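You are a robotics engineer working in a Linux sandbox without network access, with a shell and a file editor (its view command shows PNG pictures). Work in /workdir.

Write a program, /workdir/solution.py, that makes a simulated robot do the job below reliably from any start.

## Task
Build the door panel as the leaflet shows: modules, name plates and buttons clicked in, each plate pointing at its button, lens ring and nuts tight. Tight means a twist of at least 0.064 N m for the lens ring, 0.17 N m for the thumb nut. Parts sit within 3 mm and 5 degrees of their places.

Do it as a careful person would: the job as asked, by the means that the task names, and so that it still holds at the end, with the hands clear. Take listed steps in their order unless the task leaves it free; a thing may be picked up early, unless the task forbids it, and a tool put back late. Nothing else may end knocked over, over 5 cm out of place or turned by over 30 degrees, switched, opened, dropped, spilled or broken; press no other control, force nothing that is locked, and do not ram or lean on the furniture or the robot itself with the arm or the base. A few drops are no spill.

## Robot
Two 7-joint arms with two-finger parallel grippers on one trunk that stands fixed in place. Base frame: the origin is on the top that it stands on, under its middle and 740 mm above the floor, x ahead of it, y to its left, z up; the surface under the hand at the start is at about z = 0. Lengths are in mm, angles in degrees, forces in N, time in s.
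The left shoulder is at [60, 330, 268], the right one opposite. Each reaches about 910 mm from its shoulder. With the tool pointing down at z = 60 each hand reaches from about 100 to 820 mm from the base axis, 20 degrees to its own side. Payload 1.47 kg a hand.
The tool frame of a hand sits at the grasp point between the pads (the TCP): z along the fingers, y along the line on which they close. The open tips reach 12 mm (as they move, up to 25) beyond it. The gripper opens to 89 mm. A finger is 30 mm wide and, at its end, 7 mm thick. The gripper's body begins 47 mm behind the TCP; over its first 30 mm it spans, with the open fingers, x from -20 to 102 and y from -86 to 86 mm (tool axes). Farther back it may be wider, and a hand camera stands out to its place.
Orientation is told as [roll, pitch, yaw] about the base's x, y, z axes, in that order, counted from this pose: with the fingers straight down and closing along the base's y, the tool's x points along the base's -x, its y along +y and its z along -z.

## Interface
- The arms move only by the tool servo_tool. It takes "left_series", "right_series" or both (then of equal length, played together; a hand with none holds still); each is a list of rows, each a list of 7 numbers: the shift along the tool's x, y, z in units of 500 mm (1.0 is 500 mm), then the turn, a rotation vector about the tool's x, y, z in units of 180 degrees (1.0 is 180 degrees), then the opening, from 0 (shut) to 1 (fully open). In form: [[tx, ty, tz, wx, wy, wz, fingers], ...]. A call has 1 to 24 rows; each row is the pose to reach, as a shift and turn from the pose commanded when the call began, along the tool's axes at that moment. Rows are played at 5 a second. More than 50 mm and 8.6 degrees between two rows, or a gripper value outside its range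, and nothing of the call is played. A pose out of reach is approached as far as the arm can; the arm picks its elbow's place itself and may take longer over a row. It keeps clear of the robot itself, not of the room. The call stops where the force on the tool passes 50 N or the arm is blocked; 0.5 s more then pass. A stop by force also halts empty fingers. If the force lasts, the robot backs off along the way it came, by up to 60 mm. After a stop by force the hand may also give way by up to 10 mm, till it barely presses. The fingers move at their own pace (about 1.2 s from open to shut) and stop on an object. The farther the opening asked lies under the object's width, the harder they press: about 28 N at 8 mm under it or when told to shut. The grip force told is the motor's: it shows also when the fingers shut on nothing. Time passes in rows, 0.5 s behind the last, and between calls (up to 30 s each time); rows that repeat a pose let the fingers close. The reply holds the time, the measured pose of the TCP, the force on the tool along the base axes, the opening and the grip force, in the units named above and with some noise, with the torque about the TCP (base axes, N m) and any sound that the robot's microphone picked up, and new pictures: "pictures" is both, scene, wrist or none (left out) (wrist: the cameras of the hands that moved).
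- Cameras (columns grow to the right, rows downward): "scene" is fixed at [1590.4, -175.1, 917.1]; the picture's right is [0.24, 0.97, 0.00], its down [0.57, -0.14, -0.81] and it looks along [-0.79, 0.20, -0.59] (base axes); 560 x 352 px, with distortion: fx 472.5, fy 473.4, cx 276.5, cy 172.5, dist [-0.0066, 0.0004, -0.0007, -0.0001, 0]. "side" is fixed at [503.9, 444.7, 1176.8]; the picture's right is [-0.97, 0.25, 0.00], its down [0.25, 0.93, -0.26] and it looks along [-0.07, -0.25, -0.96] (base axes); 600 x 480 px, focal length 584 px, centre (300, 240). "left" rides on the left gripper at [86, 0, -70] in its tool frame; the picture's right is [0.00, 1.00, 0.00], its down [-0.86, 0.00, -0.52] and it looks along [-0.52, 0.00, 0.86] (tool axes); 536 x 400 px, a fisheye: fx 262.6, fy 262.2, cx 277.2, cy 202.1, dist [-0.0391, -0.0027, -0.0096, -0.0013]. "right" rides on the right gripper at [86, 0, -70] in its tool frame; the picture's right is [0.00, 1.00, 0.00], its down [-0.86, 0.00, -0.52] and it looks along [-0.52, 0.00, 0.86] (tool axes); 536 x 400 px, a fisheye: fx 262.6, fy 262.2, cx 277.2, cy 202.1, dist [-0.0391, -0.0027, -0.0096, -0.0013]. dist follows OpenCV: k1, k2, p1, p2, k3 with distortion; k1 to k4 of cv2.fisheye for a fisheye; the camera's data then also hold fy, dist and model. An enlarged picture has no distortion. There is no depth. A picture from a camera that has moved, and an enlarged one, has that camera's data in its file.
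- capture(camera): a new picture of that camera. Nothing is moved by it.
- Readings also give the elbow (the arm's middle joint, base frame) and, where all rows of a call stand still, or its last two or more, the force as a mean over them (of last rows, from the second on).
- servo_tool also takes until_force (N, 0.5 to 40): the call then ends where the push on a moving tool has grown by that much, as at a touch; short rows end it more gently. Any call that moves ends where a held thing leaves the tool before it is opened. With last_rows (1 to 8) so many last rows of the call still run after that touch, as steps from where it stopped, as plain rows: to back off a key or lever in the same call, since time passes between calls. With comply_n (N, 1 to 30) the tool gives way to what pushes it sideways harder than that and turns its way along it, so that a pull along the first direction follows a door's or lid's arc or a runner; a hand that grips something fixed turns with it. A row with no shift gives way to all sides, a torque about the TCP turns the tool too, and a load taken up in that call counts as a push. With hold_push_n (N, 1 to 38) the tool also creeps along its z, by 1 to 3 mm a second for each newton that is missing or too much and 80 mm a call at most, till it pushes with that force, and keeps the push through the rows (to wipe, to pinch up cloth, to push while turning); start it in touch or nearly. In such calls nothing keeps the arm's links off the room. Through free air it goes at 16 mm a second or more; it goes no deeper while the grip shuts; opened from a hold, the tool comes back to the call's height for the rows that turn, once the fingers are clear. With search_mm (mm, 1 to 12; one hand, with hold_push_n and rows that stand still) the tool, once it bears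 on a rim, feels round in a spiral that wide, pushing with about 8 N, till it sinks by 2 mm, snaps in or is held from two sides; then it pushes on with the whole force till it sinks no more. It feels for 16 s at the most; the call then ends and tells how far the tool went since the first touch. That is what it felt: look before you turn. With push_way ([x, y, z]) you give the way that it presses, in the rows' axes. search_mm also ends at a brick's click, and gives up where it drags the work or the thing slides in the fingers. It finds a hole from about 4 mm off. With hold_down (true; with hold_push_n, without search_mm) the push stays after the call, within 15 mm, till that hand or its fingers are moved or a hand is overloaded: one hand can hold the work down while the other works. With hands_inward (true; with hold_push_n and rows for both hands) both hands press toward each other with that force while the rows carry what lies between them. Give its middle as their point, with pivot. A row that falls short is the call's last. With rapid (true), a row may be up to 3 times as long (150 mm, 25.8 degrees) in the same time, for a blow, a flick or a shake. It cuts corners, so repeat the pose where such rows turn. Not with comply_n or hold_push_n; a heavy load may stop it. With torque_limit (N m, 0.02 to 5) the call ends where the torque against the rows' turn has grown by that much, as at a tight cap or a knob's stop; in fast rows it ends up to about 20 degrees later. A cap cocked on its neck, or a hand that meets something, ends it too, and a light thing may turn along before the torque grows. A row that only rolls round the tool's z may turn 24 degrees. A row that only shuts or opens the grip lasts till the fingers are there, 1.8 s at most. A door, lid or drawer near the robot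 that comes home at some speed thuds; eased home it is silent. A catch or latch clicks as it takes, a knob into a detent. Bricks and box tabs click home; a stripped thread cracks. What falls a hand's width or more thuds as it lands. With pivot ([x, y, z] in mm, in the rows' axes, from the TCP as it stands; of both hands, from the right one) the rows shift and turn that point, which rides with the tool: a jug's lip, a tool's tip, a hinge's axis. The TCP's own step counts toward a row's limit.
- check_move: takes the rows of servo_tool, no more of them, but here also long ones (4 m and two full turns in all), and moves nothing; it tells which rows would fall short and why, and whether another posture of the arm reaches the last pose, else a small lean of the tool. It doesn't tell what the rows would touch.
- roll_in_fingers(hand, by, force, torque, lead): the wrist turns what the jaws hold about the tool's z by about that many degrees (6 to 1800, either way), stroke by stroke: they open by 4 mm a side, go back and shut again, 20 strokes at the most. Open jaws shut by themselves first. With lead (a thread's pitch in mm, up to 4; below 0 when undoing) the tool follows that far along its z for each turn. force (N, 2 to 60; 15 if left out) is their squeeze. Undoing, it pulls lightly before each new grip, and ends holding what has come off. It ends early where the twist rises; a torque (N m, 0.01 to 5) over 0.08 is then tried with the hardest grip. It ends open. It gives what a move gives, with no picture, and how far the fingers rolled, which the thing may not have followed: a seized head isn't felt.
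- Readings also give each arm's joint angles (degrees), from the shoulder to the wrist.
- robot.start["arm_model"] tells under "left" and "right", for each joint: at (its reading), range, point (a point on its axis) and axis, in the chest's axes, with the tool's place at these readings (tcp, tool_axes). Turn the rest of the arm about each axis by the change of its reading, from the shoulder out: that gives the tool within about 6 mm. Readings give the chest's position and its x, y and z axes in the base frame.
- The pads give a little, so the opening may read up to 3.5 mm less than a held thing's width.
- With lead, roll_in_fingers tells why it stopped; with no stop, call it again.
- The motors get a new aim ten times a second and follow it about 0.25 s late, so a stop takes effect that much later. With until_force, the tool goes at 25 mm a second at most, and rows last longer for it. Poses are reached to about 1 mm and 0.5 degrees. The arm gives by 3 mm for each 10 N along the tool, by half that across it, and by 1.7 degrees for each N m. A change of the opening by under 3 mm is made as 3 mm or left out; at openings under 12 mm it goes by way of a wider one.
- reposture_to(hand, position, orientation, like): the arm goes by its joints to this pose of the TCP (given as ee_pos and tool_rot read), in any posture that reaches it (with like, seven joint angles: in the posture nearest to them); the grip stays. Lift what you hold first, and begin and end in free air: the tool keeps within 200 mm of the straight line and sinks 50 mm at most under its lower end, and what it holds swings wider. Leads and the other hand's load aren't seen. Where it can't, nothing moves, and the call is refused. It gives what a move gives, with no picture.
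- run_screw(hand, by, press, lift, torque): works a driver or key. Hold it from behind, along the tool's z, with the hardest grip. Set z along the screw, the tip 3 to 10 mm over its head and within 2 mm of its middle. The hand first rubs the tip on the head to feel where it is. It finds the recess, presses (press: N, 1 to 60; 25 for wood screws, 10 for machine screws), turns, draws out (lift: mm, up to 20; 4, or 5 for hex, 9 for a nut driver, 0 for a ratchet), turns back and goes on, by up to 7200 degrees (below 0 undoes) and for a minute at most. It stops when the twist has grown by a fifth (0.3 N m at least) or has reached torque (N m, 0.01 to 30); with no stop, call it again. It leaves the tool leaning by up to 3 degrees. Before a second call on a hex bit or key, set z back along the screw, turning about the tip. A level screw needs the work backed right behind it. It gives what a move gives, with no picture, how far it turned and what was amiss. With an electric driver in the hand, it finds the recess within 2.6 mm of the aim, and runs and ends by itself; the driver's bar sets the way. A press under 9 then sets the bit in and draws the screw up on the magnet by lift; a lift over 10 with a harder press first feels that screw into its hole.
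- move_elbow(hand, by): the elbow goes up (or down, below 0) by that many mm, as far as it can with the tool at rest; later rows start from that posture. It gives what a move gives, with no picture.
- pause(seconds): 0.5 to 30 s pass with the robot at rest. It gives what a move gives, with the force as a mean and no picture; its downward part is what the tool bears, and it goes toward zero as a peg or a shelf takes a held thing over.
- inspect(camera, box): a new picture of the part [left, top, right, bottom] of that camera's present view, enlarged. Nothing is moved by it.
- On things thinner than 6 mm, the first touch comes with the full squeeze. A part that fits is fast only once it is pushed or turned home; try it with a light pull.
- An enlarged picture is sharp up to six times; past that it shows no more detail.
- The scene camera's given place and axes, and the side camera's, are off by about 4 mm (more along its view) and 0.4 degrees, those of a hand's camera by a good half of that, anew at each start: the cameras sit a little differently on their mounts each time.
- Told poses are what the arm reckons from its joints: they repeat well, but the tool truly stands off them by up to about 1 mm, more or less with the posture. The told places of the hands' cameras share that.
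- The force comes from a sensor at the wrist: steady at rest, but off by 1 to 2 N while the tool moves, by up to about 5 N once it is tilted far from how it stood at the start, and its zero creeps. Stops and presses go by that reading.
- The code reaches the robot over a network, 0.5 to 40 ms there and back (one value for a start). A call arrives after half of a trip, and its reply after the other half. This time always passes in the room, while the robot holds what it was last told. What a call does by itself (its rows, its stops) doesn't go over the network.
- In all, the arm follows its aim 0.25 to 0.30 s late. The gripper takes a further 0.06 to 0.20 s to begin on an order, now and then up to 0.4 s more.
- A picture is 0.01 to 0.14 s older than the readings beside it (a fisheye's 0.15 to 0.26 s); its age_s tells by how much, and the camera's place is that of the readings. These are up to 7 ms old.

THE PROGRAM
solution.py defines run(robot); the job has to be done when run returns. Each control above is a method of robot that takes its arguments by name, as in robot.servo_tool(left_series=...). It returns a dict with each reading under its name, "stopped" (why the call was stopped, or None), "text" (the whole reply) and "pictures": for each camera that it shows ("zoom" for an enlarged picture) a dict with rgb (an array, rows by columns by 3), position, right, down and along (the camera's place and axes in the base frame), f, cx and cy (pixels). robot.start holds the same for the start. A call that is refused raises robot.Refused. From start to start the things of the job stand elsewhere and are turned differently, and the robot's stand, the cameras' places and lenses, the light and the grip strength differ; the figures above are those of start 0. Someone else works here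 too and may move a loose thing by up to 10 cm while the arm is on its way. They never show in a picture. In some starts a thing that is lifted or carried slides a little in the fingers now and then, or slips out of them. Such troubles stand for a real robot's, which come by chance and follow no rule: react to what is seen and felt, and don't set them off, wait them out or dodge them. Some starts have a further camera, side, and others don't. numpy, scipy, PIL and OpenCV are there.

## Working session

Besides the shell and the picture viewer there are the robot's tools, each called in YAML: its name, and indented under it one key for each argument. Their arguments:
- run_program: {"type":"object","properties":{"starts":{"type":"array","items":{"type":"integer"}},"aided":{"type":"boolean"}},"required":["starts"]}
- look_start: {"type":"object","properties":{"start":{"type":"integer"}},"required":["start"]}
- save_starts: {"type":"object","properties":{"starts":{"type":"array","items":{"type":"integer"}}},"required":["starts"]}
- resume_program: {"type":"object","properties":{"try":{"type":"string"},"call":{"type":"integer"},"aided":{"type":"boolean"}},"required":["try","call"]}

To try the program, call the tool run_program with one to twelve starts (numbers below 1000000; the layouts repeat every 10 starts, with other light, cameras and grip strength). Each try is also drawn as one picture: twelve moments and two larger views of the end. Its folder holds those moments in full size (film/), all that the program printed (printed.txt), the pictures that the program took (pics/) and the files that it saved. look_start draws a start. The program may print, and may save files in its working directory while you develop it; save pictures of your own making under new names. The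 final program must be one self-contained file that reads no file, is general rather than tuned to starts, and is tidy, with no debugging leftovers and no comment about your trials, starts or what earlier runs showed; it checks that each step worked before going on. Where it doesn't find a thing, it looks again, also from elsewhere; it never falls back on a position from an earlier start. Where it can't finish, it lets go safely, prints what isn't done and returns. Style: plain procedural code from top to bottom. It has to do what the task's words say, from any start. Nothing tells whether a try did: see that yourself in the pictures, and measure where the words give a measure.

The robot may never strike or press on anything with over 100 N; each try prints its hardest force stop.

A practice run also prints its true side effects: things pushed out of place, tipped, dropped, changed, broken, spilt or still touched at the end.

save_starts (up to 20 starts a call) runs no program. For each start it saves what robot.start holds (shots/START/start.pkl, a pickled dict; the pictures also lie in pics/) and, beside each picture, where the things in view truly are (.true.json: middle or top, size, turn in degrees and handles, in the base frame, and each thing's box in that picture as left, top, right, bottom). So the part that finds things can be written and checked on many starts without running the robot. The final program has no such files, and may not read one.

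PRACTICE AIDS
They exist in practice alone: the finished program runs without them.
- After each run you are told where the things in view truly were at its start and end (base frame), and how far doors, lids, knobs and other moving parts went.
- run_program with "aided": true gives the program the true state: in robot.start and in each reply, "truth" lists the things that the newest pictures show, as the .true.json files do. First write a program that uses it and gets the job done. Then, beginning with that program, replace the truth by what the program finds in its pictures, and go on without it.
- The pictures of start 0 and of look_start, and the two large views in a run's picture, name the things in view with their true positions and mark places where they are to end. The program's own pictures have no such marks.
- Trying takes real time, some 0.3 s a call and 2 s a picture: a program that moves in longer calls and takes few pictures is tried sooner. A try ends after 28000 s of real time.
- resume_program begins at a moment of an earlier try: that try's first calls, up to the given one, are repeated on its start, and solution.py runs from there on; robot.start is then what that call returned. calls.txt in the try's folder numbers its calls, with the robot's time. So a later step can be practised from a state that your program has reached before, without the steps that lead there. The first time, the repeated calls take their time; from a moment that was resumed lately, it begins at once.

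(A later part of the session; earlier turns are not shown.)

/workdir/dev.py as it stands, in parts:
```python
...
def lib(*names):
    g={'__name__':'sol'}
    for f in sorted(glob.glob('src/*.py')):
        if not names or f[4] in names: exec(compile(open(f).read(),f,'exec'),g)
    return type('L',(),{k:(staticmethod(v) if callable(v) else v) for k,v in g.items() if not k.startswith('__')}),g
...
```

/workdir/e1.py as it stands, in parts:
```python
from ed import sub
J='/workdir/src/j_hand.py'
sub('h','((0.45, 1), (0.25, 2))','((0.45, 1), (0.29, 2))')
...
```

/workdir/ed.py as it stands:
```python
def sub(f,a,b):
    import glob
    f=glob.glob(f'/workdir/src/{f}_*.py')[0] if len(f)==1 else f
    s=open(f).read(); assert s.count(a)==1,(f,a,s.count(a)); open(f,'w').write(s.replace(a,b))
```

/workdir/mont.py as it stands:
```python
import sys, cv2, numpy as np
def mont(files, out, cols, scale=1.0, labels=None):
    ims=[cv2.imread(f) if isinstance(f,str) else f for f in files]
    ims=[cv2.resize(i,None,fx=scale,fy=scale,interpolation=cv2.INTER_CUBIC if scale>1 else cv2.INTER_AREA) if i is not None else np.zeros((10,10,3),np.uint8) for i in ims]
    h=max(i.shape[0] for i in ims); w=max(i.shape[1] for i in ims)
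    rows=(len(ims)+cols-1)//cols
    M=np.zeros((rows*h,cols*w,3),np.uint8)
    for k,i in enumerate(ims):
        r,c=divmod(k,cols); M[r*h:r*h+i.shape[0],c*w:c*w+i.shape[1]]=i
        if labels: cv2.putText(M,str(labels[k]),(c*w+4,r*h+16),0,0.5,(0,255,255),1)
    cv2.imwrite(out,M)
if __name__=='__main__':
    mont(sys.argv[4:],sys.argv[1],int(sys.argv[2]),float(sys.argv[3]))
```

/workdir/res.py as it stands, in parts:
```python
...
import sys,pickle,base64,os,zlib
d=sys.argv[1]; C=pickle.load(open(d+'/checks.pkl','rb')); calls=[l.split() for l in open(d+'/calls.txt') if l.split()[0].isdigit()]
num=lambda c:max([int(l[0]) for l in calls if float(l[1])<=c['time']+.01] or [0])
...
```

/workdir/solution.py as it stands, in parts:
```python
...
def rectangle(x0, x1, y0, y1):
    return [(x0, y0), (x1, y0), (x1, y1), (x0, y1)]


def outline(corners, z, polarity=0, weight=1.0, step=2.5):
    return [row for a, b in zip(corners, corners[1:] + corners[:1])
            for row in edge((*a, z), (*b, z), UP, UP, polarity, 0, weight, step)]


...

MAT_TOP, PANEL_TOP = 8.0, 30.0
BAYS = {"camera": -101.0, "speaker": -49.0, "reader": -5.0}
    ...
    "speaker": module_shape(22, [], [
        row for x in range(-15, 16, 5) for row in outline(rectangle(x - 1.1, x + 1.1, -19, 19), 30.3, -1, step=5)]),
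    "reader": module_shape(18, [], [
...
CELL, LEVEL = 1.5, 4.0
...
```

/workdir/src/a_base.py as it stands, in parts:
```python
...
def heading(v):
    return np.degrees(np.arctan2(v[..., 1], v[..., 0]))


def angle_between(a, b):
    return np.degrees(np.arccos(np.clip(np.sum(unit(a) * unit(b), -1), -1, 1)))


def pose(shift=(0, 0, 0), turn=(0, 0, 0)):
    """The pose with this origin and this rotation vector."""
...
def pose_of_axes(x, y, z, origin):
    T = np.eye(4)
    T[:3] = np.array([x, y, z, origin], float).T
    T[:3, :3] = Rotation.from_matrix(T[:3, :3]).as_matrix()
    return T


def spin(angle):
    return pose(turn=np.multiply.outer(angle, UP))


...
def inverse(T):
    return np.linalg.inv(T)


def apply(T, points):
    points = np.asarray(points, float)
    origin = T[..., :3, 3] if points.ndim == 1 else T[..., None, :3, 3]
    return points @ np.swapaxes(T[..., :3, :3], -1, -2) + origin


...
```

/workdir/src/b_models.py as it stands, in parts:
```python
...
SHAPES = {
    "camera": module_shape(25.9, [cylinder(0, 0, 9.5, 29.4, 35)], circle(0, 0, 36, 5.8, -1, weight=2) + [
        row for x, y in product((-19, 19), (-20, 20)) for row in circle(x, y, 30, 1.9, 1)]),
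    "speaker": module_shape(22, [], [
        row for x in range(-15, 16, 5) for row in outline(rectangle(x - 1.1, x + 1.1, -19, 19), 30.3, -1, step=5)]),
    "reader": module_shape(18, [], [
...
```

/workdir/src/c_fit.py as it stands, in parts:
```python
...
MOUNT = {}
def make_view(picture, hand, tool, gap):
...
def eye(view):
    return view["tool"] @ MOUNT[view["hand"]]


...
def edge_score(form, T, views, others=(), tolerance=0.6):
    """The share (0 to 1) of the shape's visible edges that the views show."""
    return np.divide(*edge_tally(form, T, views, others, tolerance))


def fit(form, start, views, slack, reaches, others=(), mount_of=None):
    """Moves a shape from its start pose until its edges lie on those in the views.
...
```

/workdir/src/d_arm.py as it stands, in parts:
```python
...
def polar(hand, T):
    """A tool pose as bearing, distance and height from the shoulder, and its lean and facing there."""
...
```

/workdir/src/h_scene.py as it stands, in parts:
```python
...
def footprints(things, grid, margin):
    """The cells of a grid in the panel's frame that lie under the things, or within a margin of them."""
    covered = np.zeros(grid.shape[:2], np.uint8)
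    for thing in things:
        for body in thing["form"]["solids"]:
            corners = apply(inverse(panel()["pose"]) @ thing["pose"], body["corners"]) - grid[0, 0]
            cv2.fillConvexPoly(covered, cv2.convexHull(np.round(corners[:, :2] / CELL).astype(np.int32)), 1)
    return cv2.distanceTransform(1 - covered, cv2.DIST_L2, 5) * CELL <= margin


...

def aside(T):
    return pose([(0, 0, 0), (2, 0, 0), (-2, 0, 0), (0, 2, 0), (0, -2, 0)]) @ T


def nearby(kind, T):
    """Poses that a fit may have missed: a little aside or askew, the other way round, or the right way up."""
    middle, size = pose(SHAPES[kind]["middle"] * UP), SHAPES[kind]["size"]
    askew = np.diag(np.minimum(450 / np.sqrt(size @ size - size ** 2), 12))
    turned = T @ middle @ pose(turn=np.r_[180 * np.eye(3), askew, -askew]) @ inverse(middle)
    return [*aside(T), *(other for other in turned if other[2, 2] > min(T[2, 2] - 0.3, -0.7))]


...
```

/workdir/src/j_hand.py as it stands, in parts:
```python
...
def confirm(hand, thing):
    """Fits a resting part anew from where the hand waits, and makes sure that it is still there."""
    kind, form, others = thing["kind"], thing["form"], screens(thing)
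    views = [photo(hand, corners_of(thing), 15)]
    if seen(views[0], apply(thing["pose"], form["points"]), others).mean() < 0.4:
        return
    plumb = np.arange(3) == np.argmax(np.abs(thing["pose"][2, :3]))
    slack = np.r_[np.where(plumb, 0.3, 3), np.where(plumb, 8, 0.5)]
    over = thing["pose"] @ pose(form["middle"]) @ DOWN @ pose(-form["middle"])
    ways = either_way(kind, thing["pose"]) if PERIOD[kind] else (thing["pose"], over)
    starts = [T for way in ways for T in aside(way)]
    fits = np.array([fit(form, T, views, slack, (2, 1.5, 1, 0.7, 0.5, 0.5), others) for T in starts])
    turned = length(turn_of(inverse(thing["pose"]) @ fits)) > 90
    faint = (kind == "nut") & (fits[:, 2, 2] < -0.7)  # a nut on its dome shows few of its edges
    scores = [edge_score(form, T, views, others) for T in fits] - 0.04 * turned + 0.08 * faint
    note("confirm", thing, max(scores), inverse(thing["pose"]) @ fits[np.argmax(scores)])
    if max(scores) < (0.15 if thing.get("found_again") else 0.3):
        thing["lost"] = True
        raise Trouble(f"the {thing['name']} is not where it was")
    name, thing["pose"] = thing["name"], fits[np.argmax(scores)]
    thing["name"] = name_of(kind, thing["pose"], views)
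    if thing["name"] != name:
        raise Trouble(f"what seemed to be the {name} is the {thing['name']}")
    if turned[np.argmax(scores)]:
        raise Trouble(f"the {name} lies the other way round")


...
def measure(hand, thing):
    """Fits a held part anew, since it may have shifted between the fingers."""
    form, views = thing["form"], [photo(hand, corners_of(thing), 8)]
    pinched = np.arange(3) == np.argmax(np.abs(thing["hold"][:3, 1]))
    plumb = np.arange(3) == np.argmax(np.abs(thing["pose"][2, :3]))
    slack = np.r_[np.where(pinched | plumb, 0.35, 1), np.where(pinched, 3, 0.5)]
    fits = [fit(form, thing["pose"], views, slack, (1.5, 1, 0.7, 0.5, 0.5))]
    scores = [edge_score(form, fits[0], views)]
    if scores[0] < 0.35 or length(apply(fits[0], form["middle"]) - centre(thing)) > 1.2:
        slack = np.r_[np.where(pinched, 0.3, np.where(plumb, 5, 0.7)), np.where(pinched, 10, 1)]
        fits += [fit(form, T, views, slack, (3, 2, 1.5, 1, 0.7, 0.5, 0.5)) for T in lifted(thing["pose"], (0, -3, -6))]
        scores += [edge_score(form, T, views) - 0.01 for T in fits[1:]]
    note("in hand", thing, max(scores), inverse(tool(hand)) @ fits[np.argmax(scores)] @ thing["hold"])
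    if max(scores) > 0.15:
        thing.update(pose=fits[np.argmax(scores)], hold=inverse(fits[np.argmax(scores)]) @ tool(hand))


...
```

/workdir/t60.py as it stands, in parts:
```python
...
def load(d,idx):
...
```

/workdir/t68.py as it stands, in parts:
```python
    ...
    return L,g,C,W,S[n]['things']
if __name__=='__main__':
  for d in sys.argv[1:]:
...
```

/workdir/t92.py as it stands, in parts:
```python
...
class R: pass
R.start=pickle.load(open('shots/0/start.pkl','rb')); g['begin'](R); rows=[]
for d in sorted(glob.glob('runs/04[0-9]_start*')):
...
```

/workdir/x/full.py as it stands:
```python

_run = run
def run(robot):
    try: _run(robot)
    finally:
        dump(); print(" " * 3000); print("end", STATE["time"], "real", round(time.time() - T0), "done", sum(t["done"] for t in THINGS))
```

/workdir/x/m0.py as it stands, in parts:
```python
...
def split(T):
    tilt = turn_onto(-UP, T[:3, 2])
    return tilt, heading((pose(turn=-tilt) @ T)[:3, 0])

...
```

View /workdir/v/c170.png

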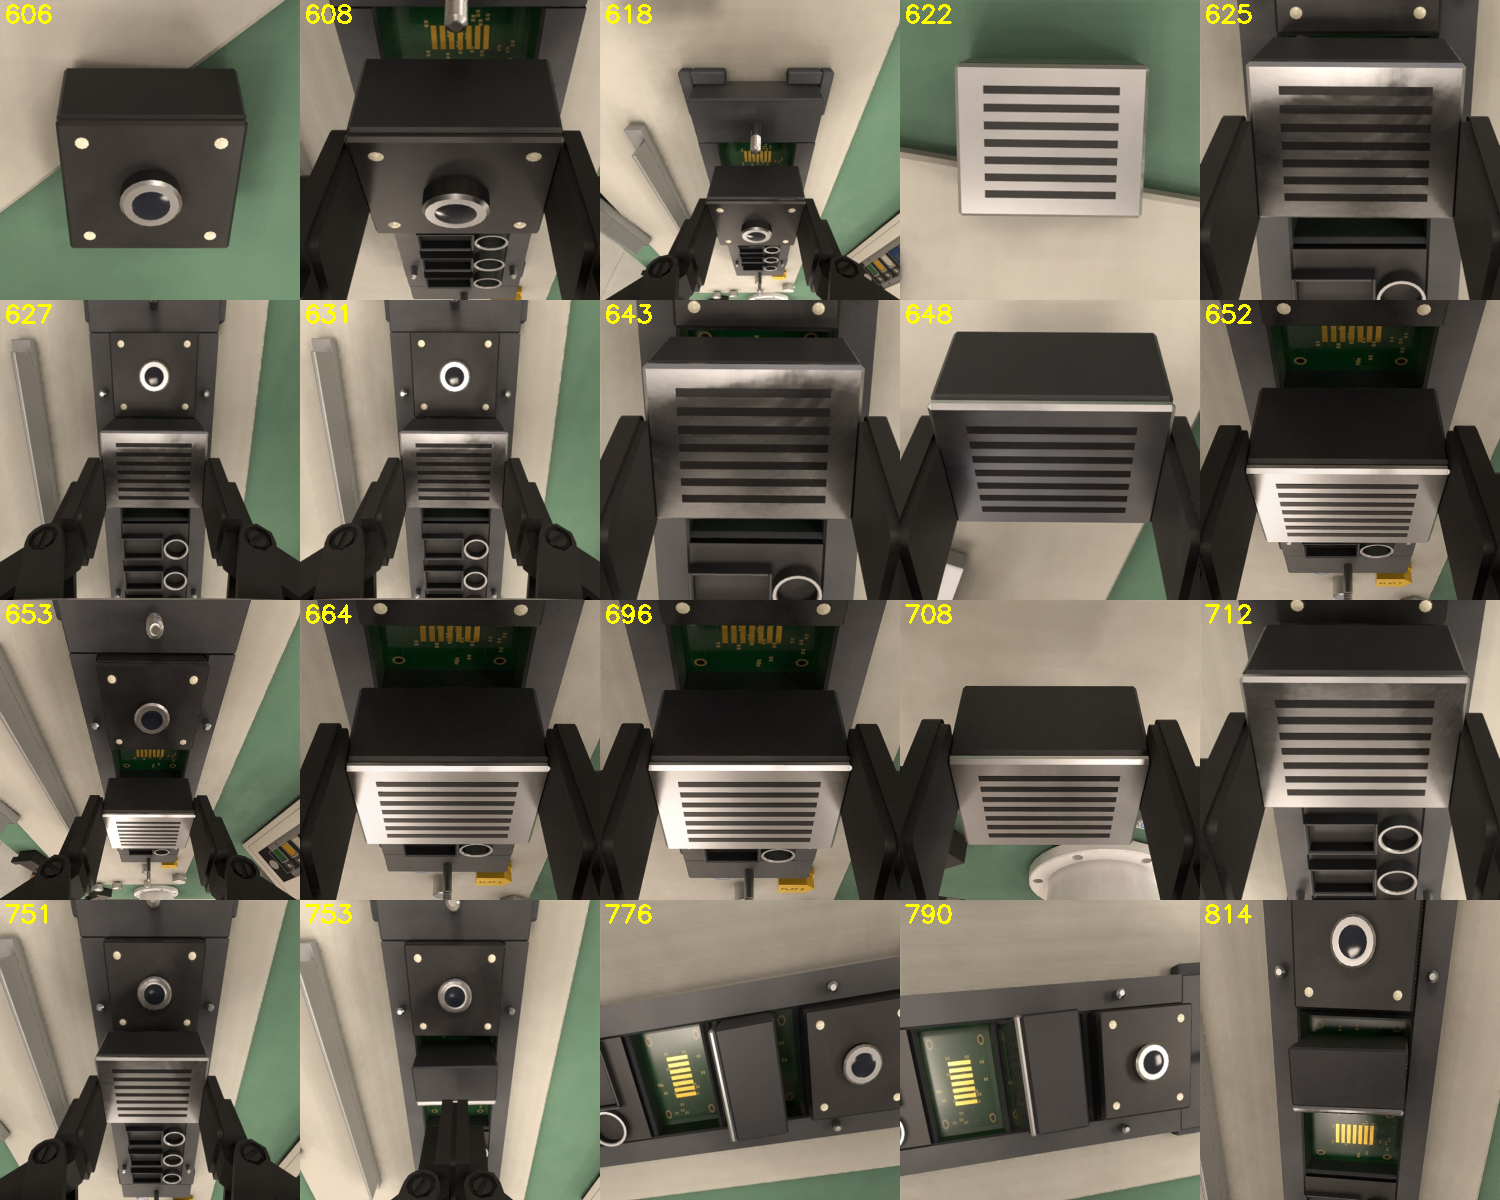

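```bash
cd /workdir; cat dev.py | cut -c1-220; cat src/c_fit.py
```

```text
import glob,pickle,cv2,numpy as np
from mont import mont
def lib(*names):
    g={'__name__':'sol'}
    for f in sorted(glob.glob('src/*.py')):
        if not names or f[4] in names: exec(compile(open(f).read(),f,'exec'),g)
    return type('L',(),{k:(staticmethod(v) if callable(v) else v) for k,v in g.items() if not k.startswith('__')}),g
def old_views(L,run):
    from ds import load
    V=[]
    for d in load(run):
        T=np.eye(4); T[:3,3],T[:3,:3]=d['pose']
        v=L.make_view(d,d['hand'],T,d['gap']); v['tag']=d['tag']; v['m0']=L.inverse(T)@L.pose_of_axes(*(d[k] for k in('right','down','along','position'))); V.append(v)
    for h in('left','right'):
        M=[v['m0'] for v in V if v['hand']==h]
        if M:
            T=np.mean(M,0); T[:3,:3]=L.Rotation.from_matrix(T[:3,:3]).as_matrix(); L.MOUNT[h]=T
    return V
def draw(L,view,items,s=1.0,gamma=0.75,crop=None):
    im=(255*(view['rgb'][:,:,::-1]/255.)**gamma).astype(np.uint8); im=cv2.resize(im,None,fx=s,fy=s,interpolation=cv2.INTER_CUBIC)
    allp=[]
    for form,T in items:
        e=L.visible_edges(form,T,view)
        if not len(e): continue
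        for u in (L.project(view,L.apply(T,e[:,:3]))+.5)*s-.5: cv2.circle(im,(int(u[0]*16),int(u[1]*16)),16,(0,0,255),-1,cv2.LINE_AA,4); allp.append(u)
    if crop and allp:
        c=(np.min(allp,0)+np.max(allp,0))/2; im=cv2.getRectSubPix(im,(crop,crop),tuple(map(float,c)))
    return im
def show(L,T): return f"{T[:3,3].round(2)} yaw {L.heading(T[:3,0]):.2f} tilt {L.angle_between(T[:3,2],L.UP):.2f}"
def pic_views(L,g,start,run='017'):
    import json
    d=glob.glob(f'runs/{run}_start{start}')[0]; V=[]
    S=pickle.load(open(f'shots/{start%10}/start.pkl','rb'))
    class R: pass
    R.start=S; g['begin'](R)
    for k,f in enumerate(sorted(glob.glob(d+'/pics/*_zoom.json'))[:16]):
        p=json.load(open(f)); p['rgb']=cv2.imread(f[:-4]+'png')[:,:,::-1].copy(); h='left' if k<8 else 'right'
        E=L.pose_of_axes(*(p[k] for k in('right','down','along','position')))
        V.append(L.make_view(p,h,E@L.inverse(L.MOUNT[h]),88.8))
    return V
def layout(start):
    import json
    return json.load(open('layouts.json'))[start%10]
KIND={'side':'rail','end':'block','camera':'camera','speaker':'speaker','reader':'reader','lens':'ring','white':'white plate','yellow':'yellow plate','green':'green plate','call':'button','thumb':'nut'}
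NAMES=['camera','speaker','reader','block','block','rail','rail','ring','yellow plate','green plate','white plate','nut','nut','button','button','button']
def compare(L,things,s,full=False):
    row=[]; used=[]
    for th in things:
        name,kind,T=th['name'],th['kind'],th['pose']
        if name not in NAMES: continue
        m=L.apply(T,L.SHAPES[kind]['middle'])
        near=min([x for x in layout(s) if KIND[x['name'].split()[0]]==name],key=lambda x:L.length(m-x['centre'])); d=L.length(m-near['centre'])
        tilt=L.angle_between(T[:3,2],L.UP); dy=L.wrap(L.heading(T[:3,0])-near['yaw']); per=L.PERIOD[kind]; dy=(dy+per/2)%per-per/2 if per else 0
        bad=d>3 or abs(tilt-near['tilt'])>6 or (abs(dy)>4 and near['tilt']<45)
        if near['centre'] in used: row.append('DUP')
        used.append(near['centre'])
        row.append(f"{name[:3]}:{th.get('merit',0):.2f}"+(f"[{'!!' if bad else ''}d{(m-near['centre']).round(1)} tilt{tilt:.0f}/{near['tilt']} dy{dy:.0f}]" if bad or full else ''))
    return ' '.join(row)
def run_views(L,g,d,start):
    S=pickle.load(open(f'shots/{start%10}/start.pkl','rb'))
    class R: pass
    R.start=S; g['begin'](R); V=[]
    th,M=pickle.load(open(d+'/things.pkl','rb')); L.MOUNT.update(M)
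    for p in pickle.load(open(d+'/shots.pkl','rb')):
        p['rgb']=cv2.imdecode(p['rgb'],1); T=np.eye(4); T[:3,3],T[:3,:3]=p['pose']
        v=L.make_view(p,p['hand'],T,p['gap']); v.update(tag=p['tag'],time=p['time'],joints=p['joints'],things=p['things']); V.append(v)
    return V,[dict(name=n,kind=k,pose=T) for n,k,T in th]


# ---------------------------------------------------------------- fitting shapes to pictures
# A view is an enlarged hand picture with its lens data, the tool's pose and the
# hand's name. MOUNT holds each camera's pose on its tool.

MOUNT = {}


def make_view(picture, hand, tool, gap):
    rgb = picture["rgb"].astype(np.float32)
    red, green, blue = rgb[..., 0], rgb[..., 1], rgb[..., 2]
    colour = cv2.GaussianBlur(np.dstack([(red + green + blue) / 3, 0.6 * (red - green),
                                         0.3 * (red + green) - 0.6 * blue]), (0, 0), 1.1)
    gx, gy = (cv2.Sobel(colour, cv2.CV_32F, *d, ksize=3) / 8 for d in ((1, 0), (0, 1)))
    grain = np.percentile(np.sqrt(np.sum(gx ** 2 + gy ** 2, 2))[::4, ::4], 25)
    fingers = hand_shape(round(gap), round(gap))["solids"][:2 * len(FINGER)]
    return dict(rgb=picture["rgb"], colour=colour, grain=grain, hand=hand, tool=tool, fingers=fingers, f=picture["f"],
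                centre=vec(picture["cx"], picture["cy"]))


def eye(view):
    return view["tool"] @ MOUNT[view["hand"]]


def project(view, points):
    local = apply(inverse(eye(view)), points)
    return view["centre"] + view["f"] * local[..., :2] / np.maximum(local[..., 2:], 1)


def in_picture(view, pixels, margin=3):
    return np.all((pixels > margin) & (pixels < np.array(view["rgb"].shape[1::-1]) - 1 - margin), -1)


def sample(image, pixels):
    flat = pixels.reshape(len(pixels), -1, 2).astype(np.float32)
    values = cv2.remap(image, flat, None, cv2.INTER_LINEAR, borderMode=cv2.BORDER_REPLICATE)
    return values.reshape(*pixels.shape[:-1], *image.shape[2:])


def hidden(solids, points, origin, shrink):
    """Whether the solids, shrunk a little, lie between the points and the origin."""
    result = np.zeros(len(points), bool)
    for s in solids:
        normals, offsets = s["planes"][:, :3], s["planes"][:, 3:]
        room, beyond = offsets - shrink - normals @ points.T, offsets - shrink - normals @ origin[:, None]
        share = room / (room - beyond + 1e-9)
        enter, leave = np.where(room < beyond, share, 0).max(0), np.where(room > beyond, share, 1).min(0)
        result |= np.maximum(enter, 0) < np.minimum(leave, 1)
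    return result


def seen(view, points, others=()):
    """Whether points are in the picture and not behind the fingers or other things."""
    origin = eye(view)[:3, 3]
    visible = in_picture(view, project(view, points))
    for solids, T in [(view["fingers"], view["tool"]), *((o["form"]["solids"], o["pose"]) for o in others)]:
        back = inverse(T)
        visible[visible] &= ~hidden(solids, apply(back, points[visible]), apply(back, origin), 0.3)
    return visible


def facing_edges(edges, origin, least):
    """The edge samples that lie on a face turned toward the origin, or on the contour."""
    sight = unit(origin - edges[:, :3])
    first, second = np.sum(sight * edges[:, 6:9], 1), np.sum(sight * edges[:, 9:12], 1)
    return edges[np.where(edges[:, 13] > 0, first * second < 0, np.maximum(first, second) > least)]


def visible_edges(form, T, view, others=()):
    origin = apply(inverse(T), eye(view)[:3, 3])
    edges = facing_edges(form["edges"], origin, 0.1)
    edges = edges[seen(view, apply(T, edges[:, :3]), others)]
    return edges[~hidden(form["solids"], edges[:, :3], origin, 0.5)]


def edge_profiles(edges, T, view, reach):
    """The strength (0 to 1) of the picture's edges across each edge sample, within reach mm."""
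    points = apply(T, edges[:, :3])
    pixels = project(view, points)
    along = unit(project(view, points + 0.1 * edges[:, 3:6] @ T[:3, :3].T) - pixels)
    left = np.c_[along[:, 1], -along[:, 0]]
    scale = view["f"] / np.linalg.norm(points.mean(0) - eye(view)[:3, 3])
    span = max(reach * scale, 1.2)
    offsets = np.linspace(-1, 1, 2 * int(np.clip(1.5 * span, 4, 20)) + 1) * 1.5 * span
    grid = pixels[:, None] + offsets[:, None] * left[:, None]
    slide = max(0.6 * scale, 1)
    behind, here, ahead = (sample(view["colour"], grid + k * slide * along[:, None]) for k in (-1, 0, 1))
    across = np.gradient(behind + here + ahead, axis=1) / (3 * (offsets[1] - offsets[0]))
    skew = (ahead - behind) / (2 * slide)
    strength = np.maximum(np.linalg.norm(across, axis=2) - 1.5 * np.linalg.norm(skew, axis=2) - view["grain"], 0)
    strength[edges[:, 12:13] * across[..., 0] < 0] = 0
    return points, left, offsets, span, strength


def nearest_edges(edges, T, view, reach):
    """For each edge sample, the offset in pixels to the likeliest edge and the trust in it."""
    points, left, offsets, span, strength = edge_profiles(edges, T, view, reach)
    before, here, after = strength[:, :-2], strength[:, 1:-1], strength[:, 2:]
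    trust = here / (here + 1 + 1.5 * view["grain"]) * ((here >= before) & (here > after))
    merit = trust * np.exp(-0.5 * (offsets[1:-1] / span) ** 2)
    row, best = np.arange(len(edges)), np.argmax(merit, 1)
    a, b, c = before[row, best], here[row, best], after[row, best]
    offset = offsets[1:-1][best] + (offsets[1] - offsets[0]) * 0.5 * (c - a) / np.maximum(2 * b - a - c, 1e-6)
    return points, left, offset, span, trust[row, best]


def edge_tally(form, T, views, others=(), tolerance=0.6):
    """How many of the shape's visible edge samples the views show beyond chance, and how many there are."""
    found = total = 0.0
    for view in views:
        edges = visible_edges(form, T, view, others)
        if len(edges):
            for shift, share in ((0, 0), 1), ((3.3, 3.3), -0.25), ((3.3, -3.3), -0.25):
                _, _, offset, span, trust = nearest_edges(edges, pose(tolerance * vec(*shift, 0)) @ T, view, tolerance)
                found += share * np.sum(edges[:, 14] * trust * np.exp(-0.5 * np.minimum(offset / span, 5) ** 2))
            total += np.sum(edges[:, 14])
    return found, total + 8


def edge_score(form, T, views, others=(), tolerance=0.6):
    """The share (0 to 1) of the shape's visible edges that the views show."""
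    return np.divide(*edge_tally(form, T, views, others, tolerance))


def fit(form, start, views, slack, reaches, others=(), mount_of=None):
    """Moves a shape from its start pose until its edges lie on those in the views.

    slack is the likely error of the start: three shifts of the shape's middle and three turns,
    along the shape's own axes. reaches are the distances searched, round by round. With mount_of,
    that hand's camera mount is fitted too.
    """
    T = start.copy()
    centre = pose(form["middle"])
    stiffness = 1 / np.r_[slack[:3], np.radians(slack[3:]), 2, 2, 2, np.radians([0.4] * 3)] ** 2
    mount_start = MOUNT[mount_of].copy() if mount_of else None
    for count, reach in enumerate(reaches):
        blocks, errors, weights = [], [], []
        if count % 3 == 0:
            visible = [visible_edges(form, T, view, others) for view in views]
        for view, edges in zip(views, visible):
            if len(edges) < 4:
                continue
            points, left, offset, _, trust = nearest_edges(edges, T, view, reach)
            E = eye(view)
            local = apply(inverse(E), points)
            pull = np.c_[left, -np.sum(left * local[:, :2], 1) / local[:, 2]]
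            own = pull @ E[:3, :3].T @ T[:3, :3]
            block = np.c_[own, np.cross(edges[:, :3] - form["middle"], own), -pull, -np.cross(local, pull)]
            blocks.append(block * np.repeat((1, view["hand"] == mount_of), 6))
            errors.append(offset * local[:, 2] / view["f"])
            weights.append(trust * edges[:, 14])
        if not blocks:
            break
        J, error, weight = np.concatenate(blocks), np.concatenate(errors), np.concatenate(weights)
        drifts = [inverse(start @ centre) @ T @ centre, inverse(mount_start) @ MOUNT[mount_of] if mount_of else pose()]
        drift = np.concatenate([np.r_[d[:3, 3], np.radians(turn_of(d))] for d in drifts])
        step = np.zeros(12)
        for width in (reach, reach / 2, reach / 3, reach / 3):
            w = weight / (1 + ((error - J @ step) / width) ** 2) ** 2 / (0.6 + reach) ** 2
            step = np.linalg.solve(J.T @ (J * w[:, None]) + np.diag(stiffness), J.T @ (w * error) - stiffness * drift)
        T = T @ centre @ pose(step[:3], np.degrees(step[3:6])) @ inverse(centre)
        if mount_of:
            MOUNT[mount_of] = MOUNT[mount_of] @ pose(step[6:9], np.degrees(step[9:]))
    return T
```

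```bash
cd /workdir; cat > t93.py <<'E'
# true pose of the speaker in the pictures of a clean run
from dev import *
import json,sys
np.set_printoptions(suppress=True,linewidth=200)
L,g=lib()
class R: pass
R.start=pickle.load(open('shots/0/start.pkl','rb')); g['begin'](R)
d='runs/046_start170'
calls=[l.split() for l in open(d+'/calls.txt') if l.split() and l.split()[0].isdigit()]
times=[float(c[1]) for c in calls if c[3]=='inspect']
P=[p for p in sorted(glob.glob(d+'/pics/*.png')) if '/000_' not in p]
j=json.load(open(d+'/pics/000_right.json'))
def view(t,gap):
    p=[p for u,p in zip(times,P) if round(u)==t][0]; q=json.load(open(p[:-3]+'json')); q['rgb']=cv2.imread(p)[:,:,::-1].copy()
    E=L.pose_of_axes(*(q[k] for k in('right','down','along','position'))); return L.make_view(q,'right',E@L.inverse(L.MOUNT['right']),gap)
f=L.SHAPES['speaker']
if __name__=='__main__':
  for t in (622,625,643,648,650,652,664,708,710,712):
    v=view(t,54); T=v['tool']; out=[]
    for tilt in range(-60,61,10):
      for up in ((0,0),(6,0),(-6,0),(0,6),(0,-6),(6,6),(-6,-6),(6,-6),(-6,6)):
        ax=T[:3,1]*(1,1,0); ax/=np.linalg.norm(ax); c=L.apply(T,(0,0,27))
        if t in(622,650,710): c=L.apply(T,(0,0,57))-50*L.UP
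        S=L.pose(c+up[0]*L.UP+up[1]*np.cross(ax,L.UP),tilt*ax)@L.spin(L.heading(ax)-90)@L.pose(-f['middle'])
        F=L.fit(f,S,[v],(4,1,4,2,10,2),(4,3,2,1.5,1,.7,.5)); out.append((L.edge_score(f,F,[v]),F))
    s,F=max(out,key=lambda o:o[0])
    print(t,'tool',L.polar('right',T).round(),'score',round(s,2),'middle',L.apply(F,f['middle']).round(1),'up',F[:3,2].round(2),'tilt',L.angle_between(F[:3,2],L.UP).round(1),'in tool',L.apply(L.inverse(T)@F,f['middle']).round(1))
E
python3 t93.py
```

```text
622 tool [  4. 658. 131.  -1.  -4. -39.] score 0.54 middle [ 727.3 -294.    20. ] up [ 0.12 -0.08  0.99] tilt 8.4 in tool [  3.9   1.7 111.7]
625 tool [ 37. 496. 103. -15.  -2. -82.] score 0.36 middle [463.2 -38.1  82.6] up [-0.61  0.62  0.5 ] tilt 59.8 in tool [ 7.5 -0.  22.8]
643 tool [ 37. 495. 103. -14.  -2. -82.] score 0.33 middle [463.  -38.9  73. ] up [0. 0. 1.] tilt 0.2 in tool [ 6.   0.  32.5]
648 tool [ 64. 644. 111.  14.   0.  91.] score 0.54 middle [328.9 254.5  86.8] up [ 0.31 -0.15  0.94] tilt 20.1 in tool [ 8.1  0.  27.3]
650 tool [ 63. 644. 130.  15.   0. -88.] score 0.53 middle [330.8 253.6  30.1] up [-0.04  0.01  1.  ] tilt 2.6 in tool [  6.1   0.4 102.4]
652 tool [ 36. 499. 104.  15.   3. -80.] score 0.52 middle [452.8 -26.3  76.5] up [ 0.02 -0.    1.  ] tilt 0.9 in tool [-10.6  -0.2  31.6]
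664 tool [ 36. 499. 104.  15.   3. -80.] score 0.38 middle [459.7 -33.9  76.2] up [ 0.02 -0.02  1.  ] tilt 1.6 in tool [-1.3 -0.2 28.9]
708 tool [ 64. 644. 111.  11.  -0. -89.] score 0.43 middle [330.1 254.8  82.8] up [ 0.03 -0.01  1.  ] tilt 1.8 in tool [-7.6 -0.2 30.5]
710 tool [ 65. 644. 128.  -0.  -0.  90.] score 0.44 middle [335.3 252.5  16. ] up [-0.52  0.24  0.82] tilt 34.9 in tool [ -0.2  -0.  112.4]
712 tool [ 36. 498. 102.   0.   0. -81.] score 0.35 middle [464.5 -38.5  68.8] up [ 0.04 -0.04  1.  ] tilt 3.3 in tool [ 5.6 -0.2 33.4]
```

```bash
cd /workdir; cat > t94.py <<'E'
# speaker: score of the true fit against fits one slot further
from dev import *
import sys,re
np.set_printoptions(suppress=True,linewidth=200)
L,g=lib()
class R: pass
R.start=pickle.load(open('shots/0/start.pkl','rb')); g['begin'](R); f=L.SHAPES['speaker']
for d in sys.argv[1:]:
    try: S=pickle.load(open(d+'/shots.pkl','rb'))
    except Exception: continue
    row=[]
    for s in S:
        tag=s['tag'].split('<')[0]
        if tag not in('confirm','measure'): continue
        sp=[(T,h) for n,k,T,h in s['things'] if k=='speaker']
        if not sp: continue
        T0,h=sp[0]; T=np.eye(4); T[:3,3],T[:3,:3]=s['pose']
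        if tag=='measure' and not h or tag=='confirm' and np.linalg.norm(T0[:2,3]-T[:2,3])>35: continue
        L.MOUNT[s['hand']]=s['mount']; v=L.make_view(dict(s,rgb=cv2.imdecode(s['rgb'],1)),s['hand'],T,s['gap'])
        plumb=np.arange(3)==np.argmax(np.abs(T0[2,:3]))
        if tag=='confirm': sl,re_=np.r_[np.where(plumb,.3,3),np.where(plumb,8,.5)],(2,1.5,1,.7,.5,.5)
        else:
            p=np.arange(3)==np.argmax(np.abs((L.inverse(T0)@T)[:3,1])); sl,re_=np.r_[np.where(p|plumb,.35,1),np.where(p,3,.5)],(1.5,1,.7,.5,.5)
        F=L.fit(f,T0,[v],sl,re_); sc=[L.edge_score(f,L.fit(f,F@L.pose((x,0,0)),[v],sl,re_),[v]) for x in(-5,0,5)]
        row.append(f"{tag[0]} {sc[0]:.2f}/{sc[1]:.2f}/{sc[2]:.2f}"+('!' if max(sc[0],sc[2])>sc[1]-.04 else ''))
    print(d[5:],' | '.join(row))
E
python3 t94.py runs/045_start* runs/043_start* runs/040_start* 2>&1 | cut -c1-200
```

```text
045_start160 c 0.39/0.47/0.39 | m 0.30/0.29/0.27!
045_start161 c 0.52/0.77/0.51 | m 0.43/0.59/0.34
045_start162 c 0.47/0.68/0.45 | m 0.41/0.57/0.34
045_start163 c 0.43/0.57/0.39 | m 0.40/0.59/0.32
045_start164 c 0.46/0.71/0.48 | m 0.34/0.58/0.43
045_start165 c 0.43/0.66/0.41 | m 0.42/0.59/0.35
045_start166 c 0.54/0.75/0.60 | m 0.28/0.33/0.31!
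045_start167 c 0.51/0.73/0.50 | m 0.42/0.55/0.35
045_start168 
045_start169 c 0.39/0.64/0.39 | m 0.39/0.58/0.32
043_start150 c 0.25/0.56/0.31 | m 0.24/0.49/0.33 | m 0.44/0.62/0.48
043_start151 c 0.51/0.77/0.51 | m 0.38/0.59/0.41
043_start152 c 0.46/0.67/0.45 | c 0.52/0.77/0.52 | m 0.36/0.54/0.41
043_start153 c 0.42/0.59/0.36 | m 0.40/0.59/0.39
043_start154 c 0.51/0.74/0.50 | m 0.18/0.17/0.15!
043_start155 c 0.42/0.58/0.41 | m 0.45/0.30/0.29!
043_start156 c 0.54/0.71/0.51 | m 0.34/0.49/0.30
043_start157 c 0.52/0.78/0.49 | m 0.41/0.61/0.33
043_start159 c 0.41/0.64/0.38 | m 0.41/0.62/0.35
040_start130 c 0.50/0.67/0.46 | m 0.37/0.56/0.35
040_start131 c 0.49/0.77/0.50 | m 0.35/0.60/0.40
040_start132 c 0.45/0.66/0.47 | m 0.36/0.58/0.39
040_start133 c 0.39/0.60/0.35 | m 0.41/0.60/0.33
040_start134 c 0.53/0.78/0.50 | m 0.38/0.56/0.38
040_start135 c 0.42/0.63/0.39 | m 0.38/0.57/0.32
040_start136 c 0.52/0.76/0.53 | m 0.37/0.59/0.32
040_start137 c 0.50/0.72/0.48 | m 0.39/0.54/0.35
040_start138 c 0.43/0.64/0.40 | m 0.42/0.56/0.35
040_start139 c 0.40/0.65/0.40 | m 0.43/0.60/0.35
```

```bash
cd /workdir; python3 - <<'E'
from ed import sub
sub('h','''def aside(T):
    return pose([(0, 0, 0), (2, 0, 0), (-2, 0, 0), (0, 2, 0), (0, -2, 0)]) @ T
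''','''def slot_shifts(kind, T):
    """For the speaker, the poses one slot to either side, where most of its edges fit too."""
    return [T @ pose((x, 0, 0)) for x in (-SLOT_PITCH, SLOT_PITCH) if kind == "speaker"]


def aside(kind, T):
    return [*pose([(0, 0, 0), (2, 0, 0), (-2, 0, 0), (0, 2, 0), (0, -2, 0)]) @ T, *slot_shifts(kind, T)]
''')
sub('h','return [*aside(T), *(other','return aside(kind, T) + [other')
sub('h','if other[2, 2] > min(T[2, 2] - 0.3, -0.7))]','if other[2, 2] > min(T[2, 2] - 0.3, -0.7)]')
sub('h','cv2.DIST_L2, 5) * CELL <= margin','cv2.DIST_L2, 5) <= margin / CELL')
sub('b','''        row for x in range(-15, 16, 5) for row in outline(rectangle(x - 1.1, x + 1.1, -19, 19), 30.3, -1, step=5)]),''',
'''        row for x in SLOT_PITCH * np.arange(-3, 4)
        for row in outline(rectangle(x - 1.1, x + 1.1, -19, 19), 30.3, -1, step=5)]),''')
sub('b','MAT_TOP, PANEL_TOP = 8.0, 30.0','MAT_TOP, PANEL_TOP, SLOT_PITCH = 8.0, 30.0, 5.0')
sub('src/j_hand.py','for way in ways for T in aside(way)]','for way in ways for T in aside(kind, way)]')
sub('src/j_hand.py','''    fits = [fit(form, thing["pose"], views, slack, (1.5, 1, 0.7, 0.5, 0.5))]
    scores = [edge_score(form, fits[0], views)]
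''','''    starts = [thing["pose"], *slot_shifts(thing["kind"], thing["pose"])]
    fits = [fit(form, T, views, slack, (1.5, 1, 0.7, 0.5, 0.5)) for T in starts]
    scores = [edge_score(form, T, views) - 0.05 * (k > 0) for k, T in enumerate(fits)]
''')
sub('src/j_hand.py','''for T in fits[1:]]''','''for T in fits[len(starts):]]''')
E
grep -n "aside(" src/*.py | cut -c1-140; sed -n '/^def nearby/,/^def fits_in/p' src/h_scene.py; ./build.sh x/dbg.py x/full.py; cp solution.py old/sol_047dev.py; cat t78.py | cut -c1-220
```

```text
src/h_scene.py:220:def aside(kind, T):
src/h_scene.py:229:    return aside(kind, T) + [other for other in turned if other[2, 2] > min(T[2, 2] - 0.3, -0.7)]
src/j_hand.py:47:    starts = [T for way in ways for T in aside(kind, way)]
src/jj_leaflet.py:32:def places_aside(leaflet, views):
src/jj_leaflet.py:133:            return move_leaflet(leaflet, places_aside(leaflet, views))
def nearby(kind, T):
    """Poses that a fit may have missed: a little aside or askew, the other way round, or the right way up."""
    middle, size = pose(SHAPES[kind]["middle"] * UP), SHAPES[kind]["size"]
    askew = np.diag(np.minimum(450 / np.sqrt(size @ size - size ** 2), 12))
    turned = T @ middle @ pose(turn=np.r_[180 * np.eye(3), askew, -askew]) @ inverse(middle)
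    return aside(kind, T) + [other for other in turned if other[2, 2] > min(T[2, 2] - 0.3, -0.7)]


def polished(kind, T, views, lean=1):
    """The merit and pose of the best fit near a first one."""
    merit = 0
    for _ in range(3):
        before, (merit, _, T) = merit, best_fit(kind, nearby(kind, T), views, screens(), lean)
        if not before + 0.02 < merit < 0.45 or merit < 0.15:
            break
    return merit, T


def fits_in(kind, views, layer, grid, filled, effort):
from t68 import *
for d in sys.argv[1:]:
    L,g,C,W,things=survey(d); L.THINGS.clear(); s=int(re.search(r'start(\d+)',d)[1])
    for n,k,T,h in things:
        if k not in L.RESTS or k=='panel': L.add_thing(n,k,T)
    g['note']=lambda n,t,m,T:t.update(merit=m)
    t=time.time(); left=L.find_parts(NAMES,W,*L.TABLE)
    print(d[5:],round(time.time()-t),'s left',left,compare(L,L.THINGS,s),flush=True)
```

```bash
cd /workdir && ls && cat build.sh && ls runs | tail -8 && wc -l solution.py old/sol_046.py
```

```text
aside5.pkl
aside8.pkl
ba0.py
build.sh
buttons.pkl
cal7.npy
cand30.pkl
cand31.pkl
cand32.pkl
cand33.pkl
cand34.pkl
cand35.pkl
cand36.pkl
cand37.pkl
cand38.pkl
cand39.pkl
dev.py
ds.py
e1.py
e2.py
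e3.py
e4.py
e5.py
e6.py
ed.py
goals5.pkl
goals8.pkl
kin.py
layouts.json
lg.py
lg2.sh
mk.sh
mk2.sh
mock.py
mont.py
mounts.pkl
mounts2.pkl
o1.txt
o2.py
o2.txt
old
ortho.py
pics
plates.pkl
res.py
runs
scene0.pkl
shot.py
shots
solution.py
src
start0
t1.py
t10.py
t11.py
t12.py
t13.py
t14.py
t15.py
t16.py
t17.py
t18.py
t19.py
t2.py
t20.py
t21.py
t22.py
t23.py
t24.py
t25.py
t26.py
t3.py
t30.py
t31.py
t32.py
t33.py
t34.py
t35.py
t36.py
t37.py
t38.py
t39.py
t4.py
t40.py
t41.py
t42.py
t43.py
t44.py
t45.py
t46.py
t47.py
t48.py
t49.py
t5.py
t50.py
t51.py
t52.py
t53.py
t54.py
t55.py
t56.py
t57.py
t58.py
t59.py
t6.py
t60.py
t61.py
t62.py
t63.py
t64.py
t65.py
t66.py
t67.py
t68.py
t69.py
t7.py
t70.py
t71.py
t72.py
t73.py
t74.py
t75.py
t76.py
t77.py
t78.py
t79.py
t8.py
t80.py
t81.py
t82.py
t83.py
t84.py
t85.py
t86.py
t87.py
t88.py
t89.py
t9.py
t90.py
t91.py
t92.py
t93.py
t94.py
tri.py
truth.py
tune.py
v
x
xlib.py
#!/bin/bash
# ./build.sh            -> final solution.py (development hooks stripped)
# ./build.sh x/foo.py   -> src + experiment files
if [ $# -eq 0 ]; then cat src/*.py | grep -v -E '^\s*(note|say|checkpoint)\(' > solution.py; else cat src/*.py "$@" > solution.py; fi
046_start172
046_start173
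046_start174
046_start175
046_start176
046_start177
046_start178
046_start179
  2321 solution.py
  2220 old/sol_046.py
  4541 total
```

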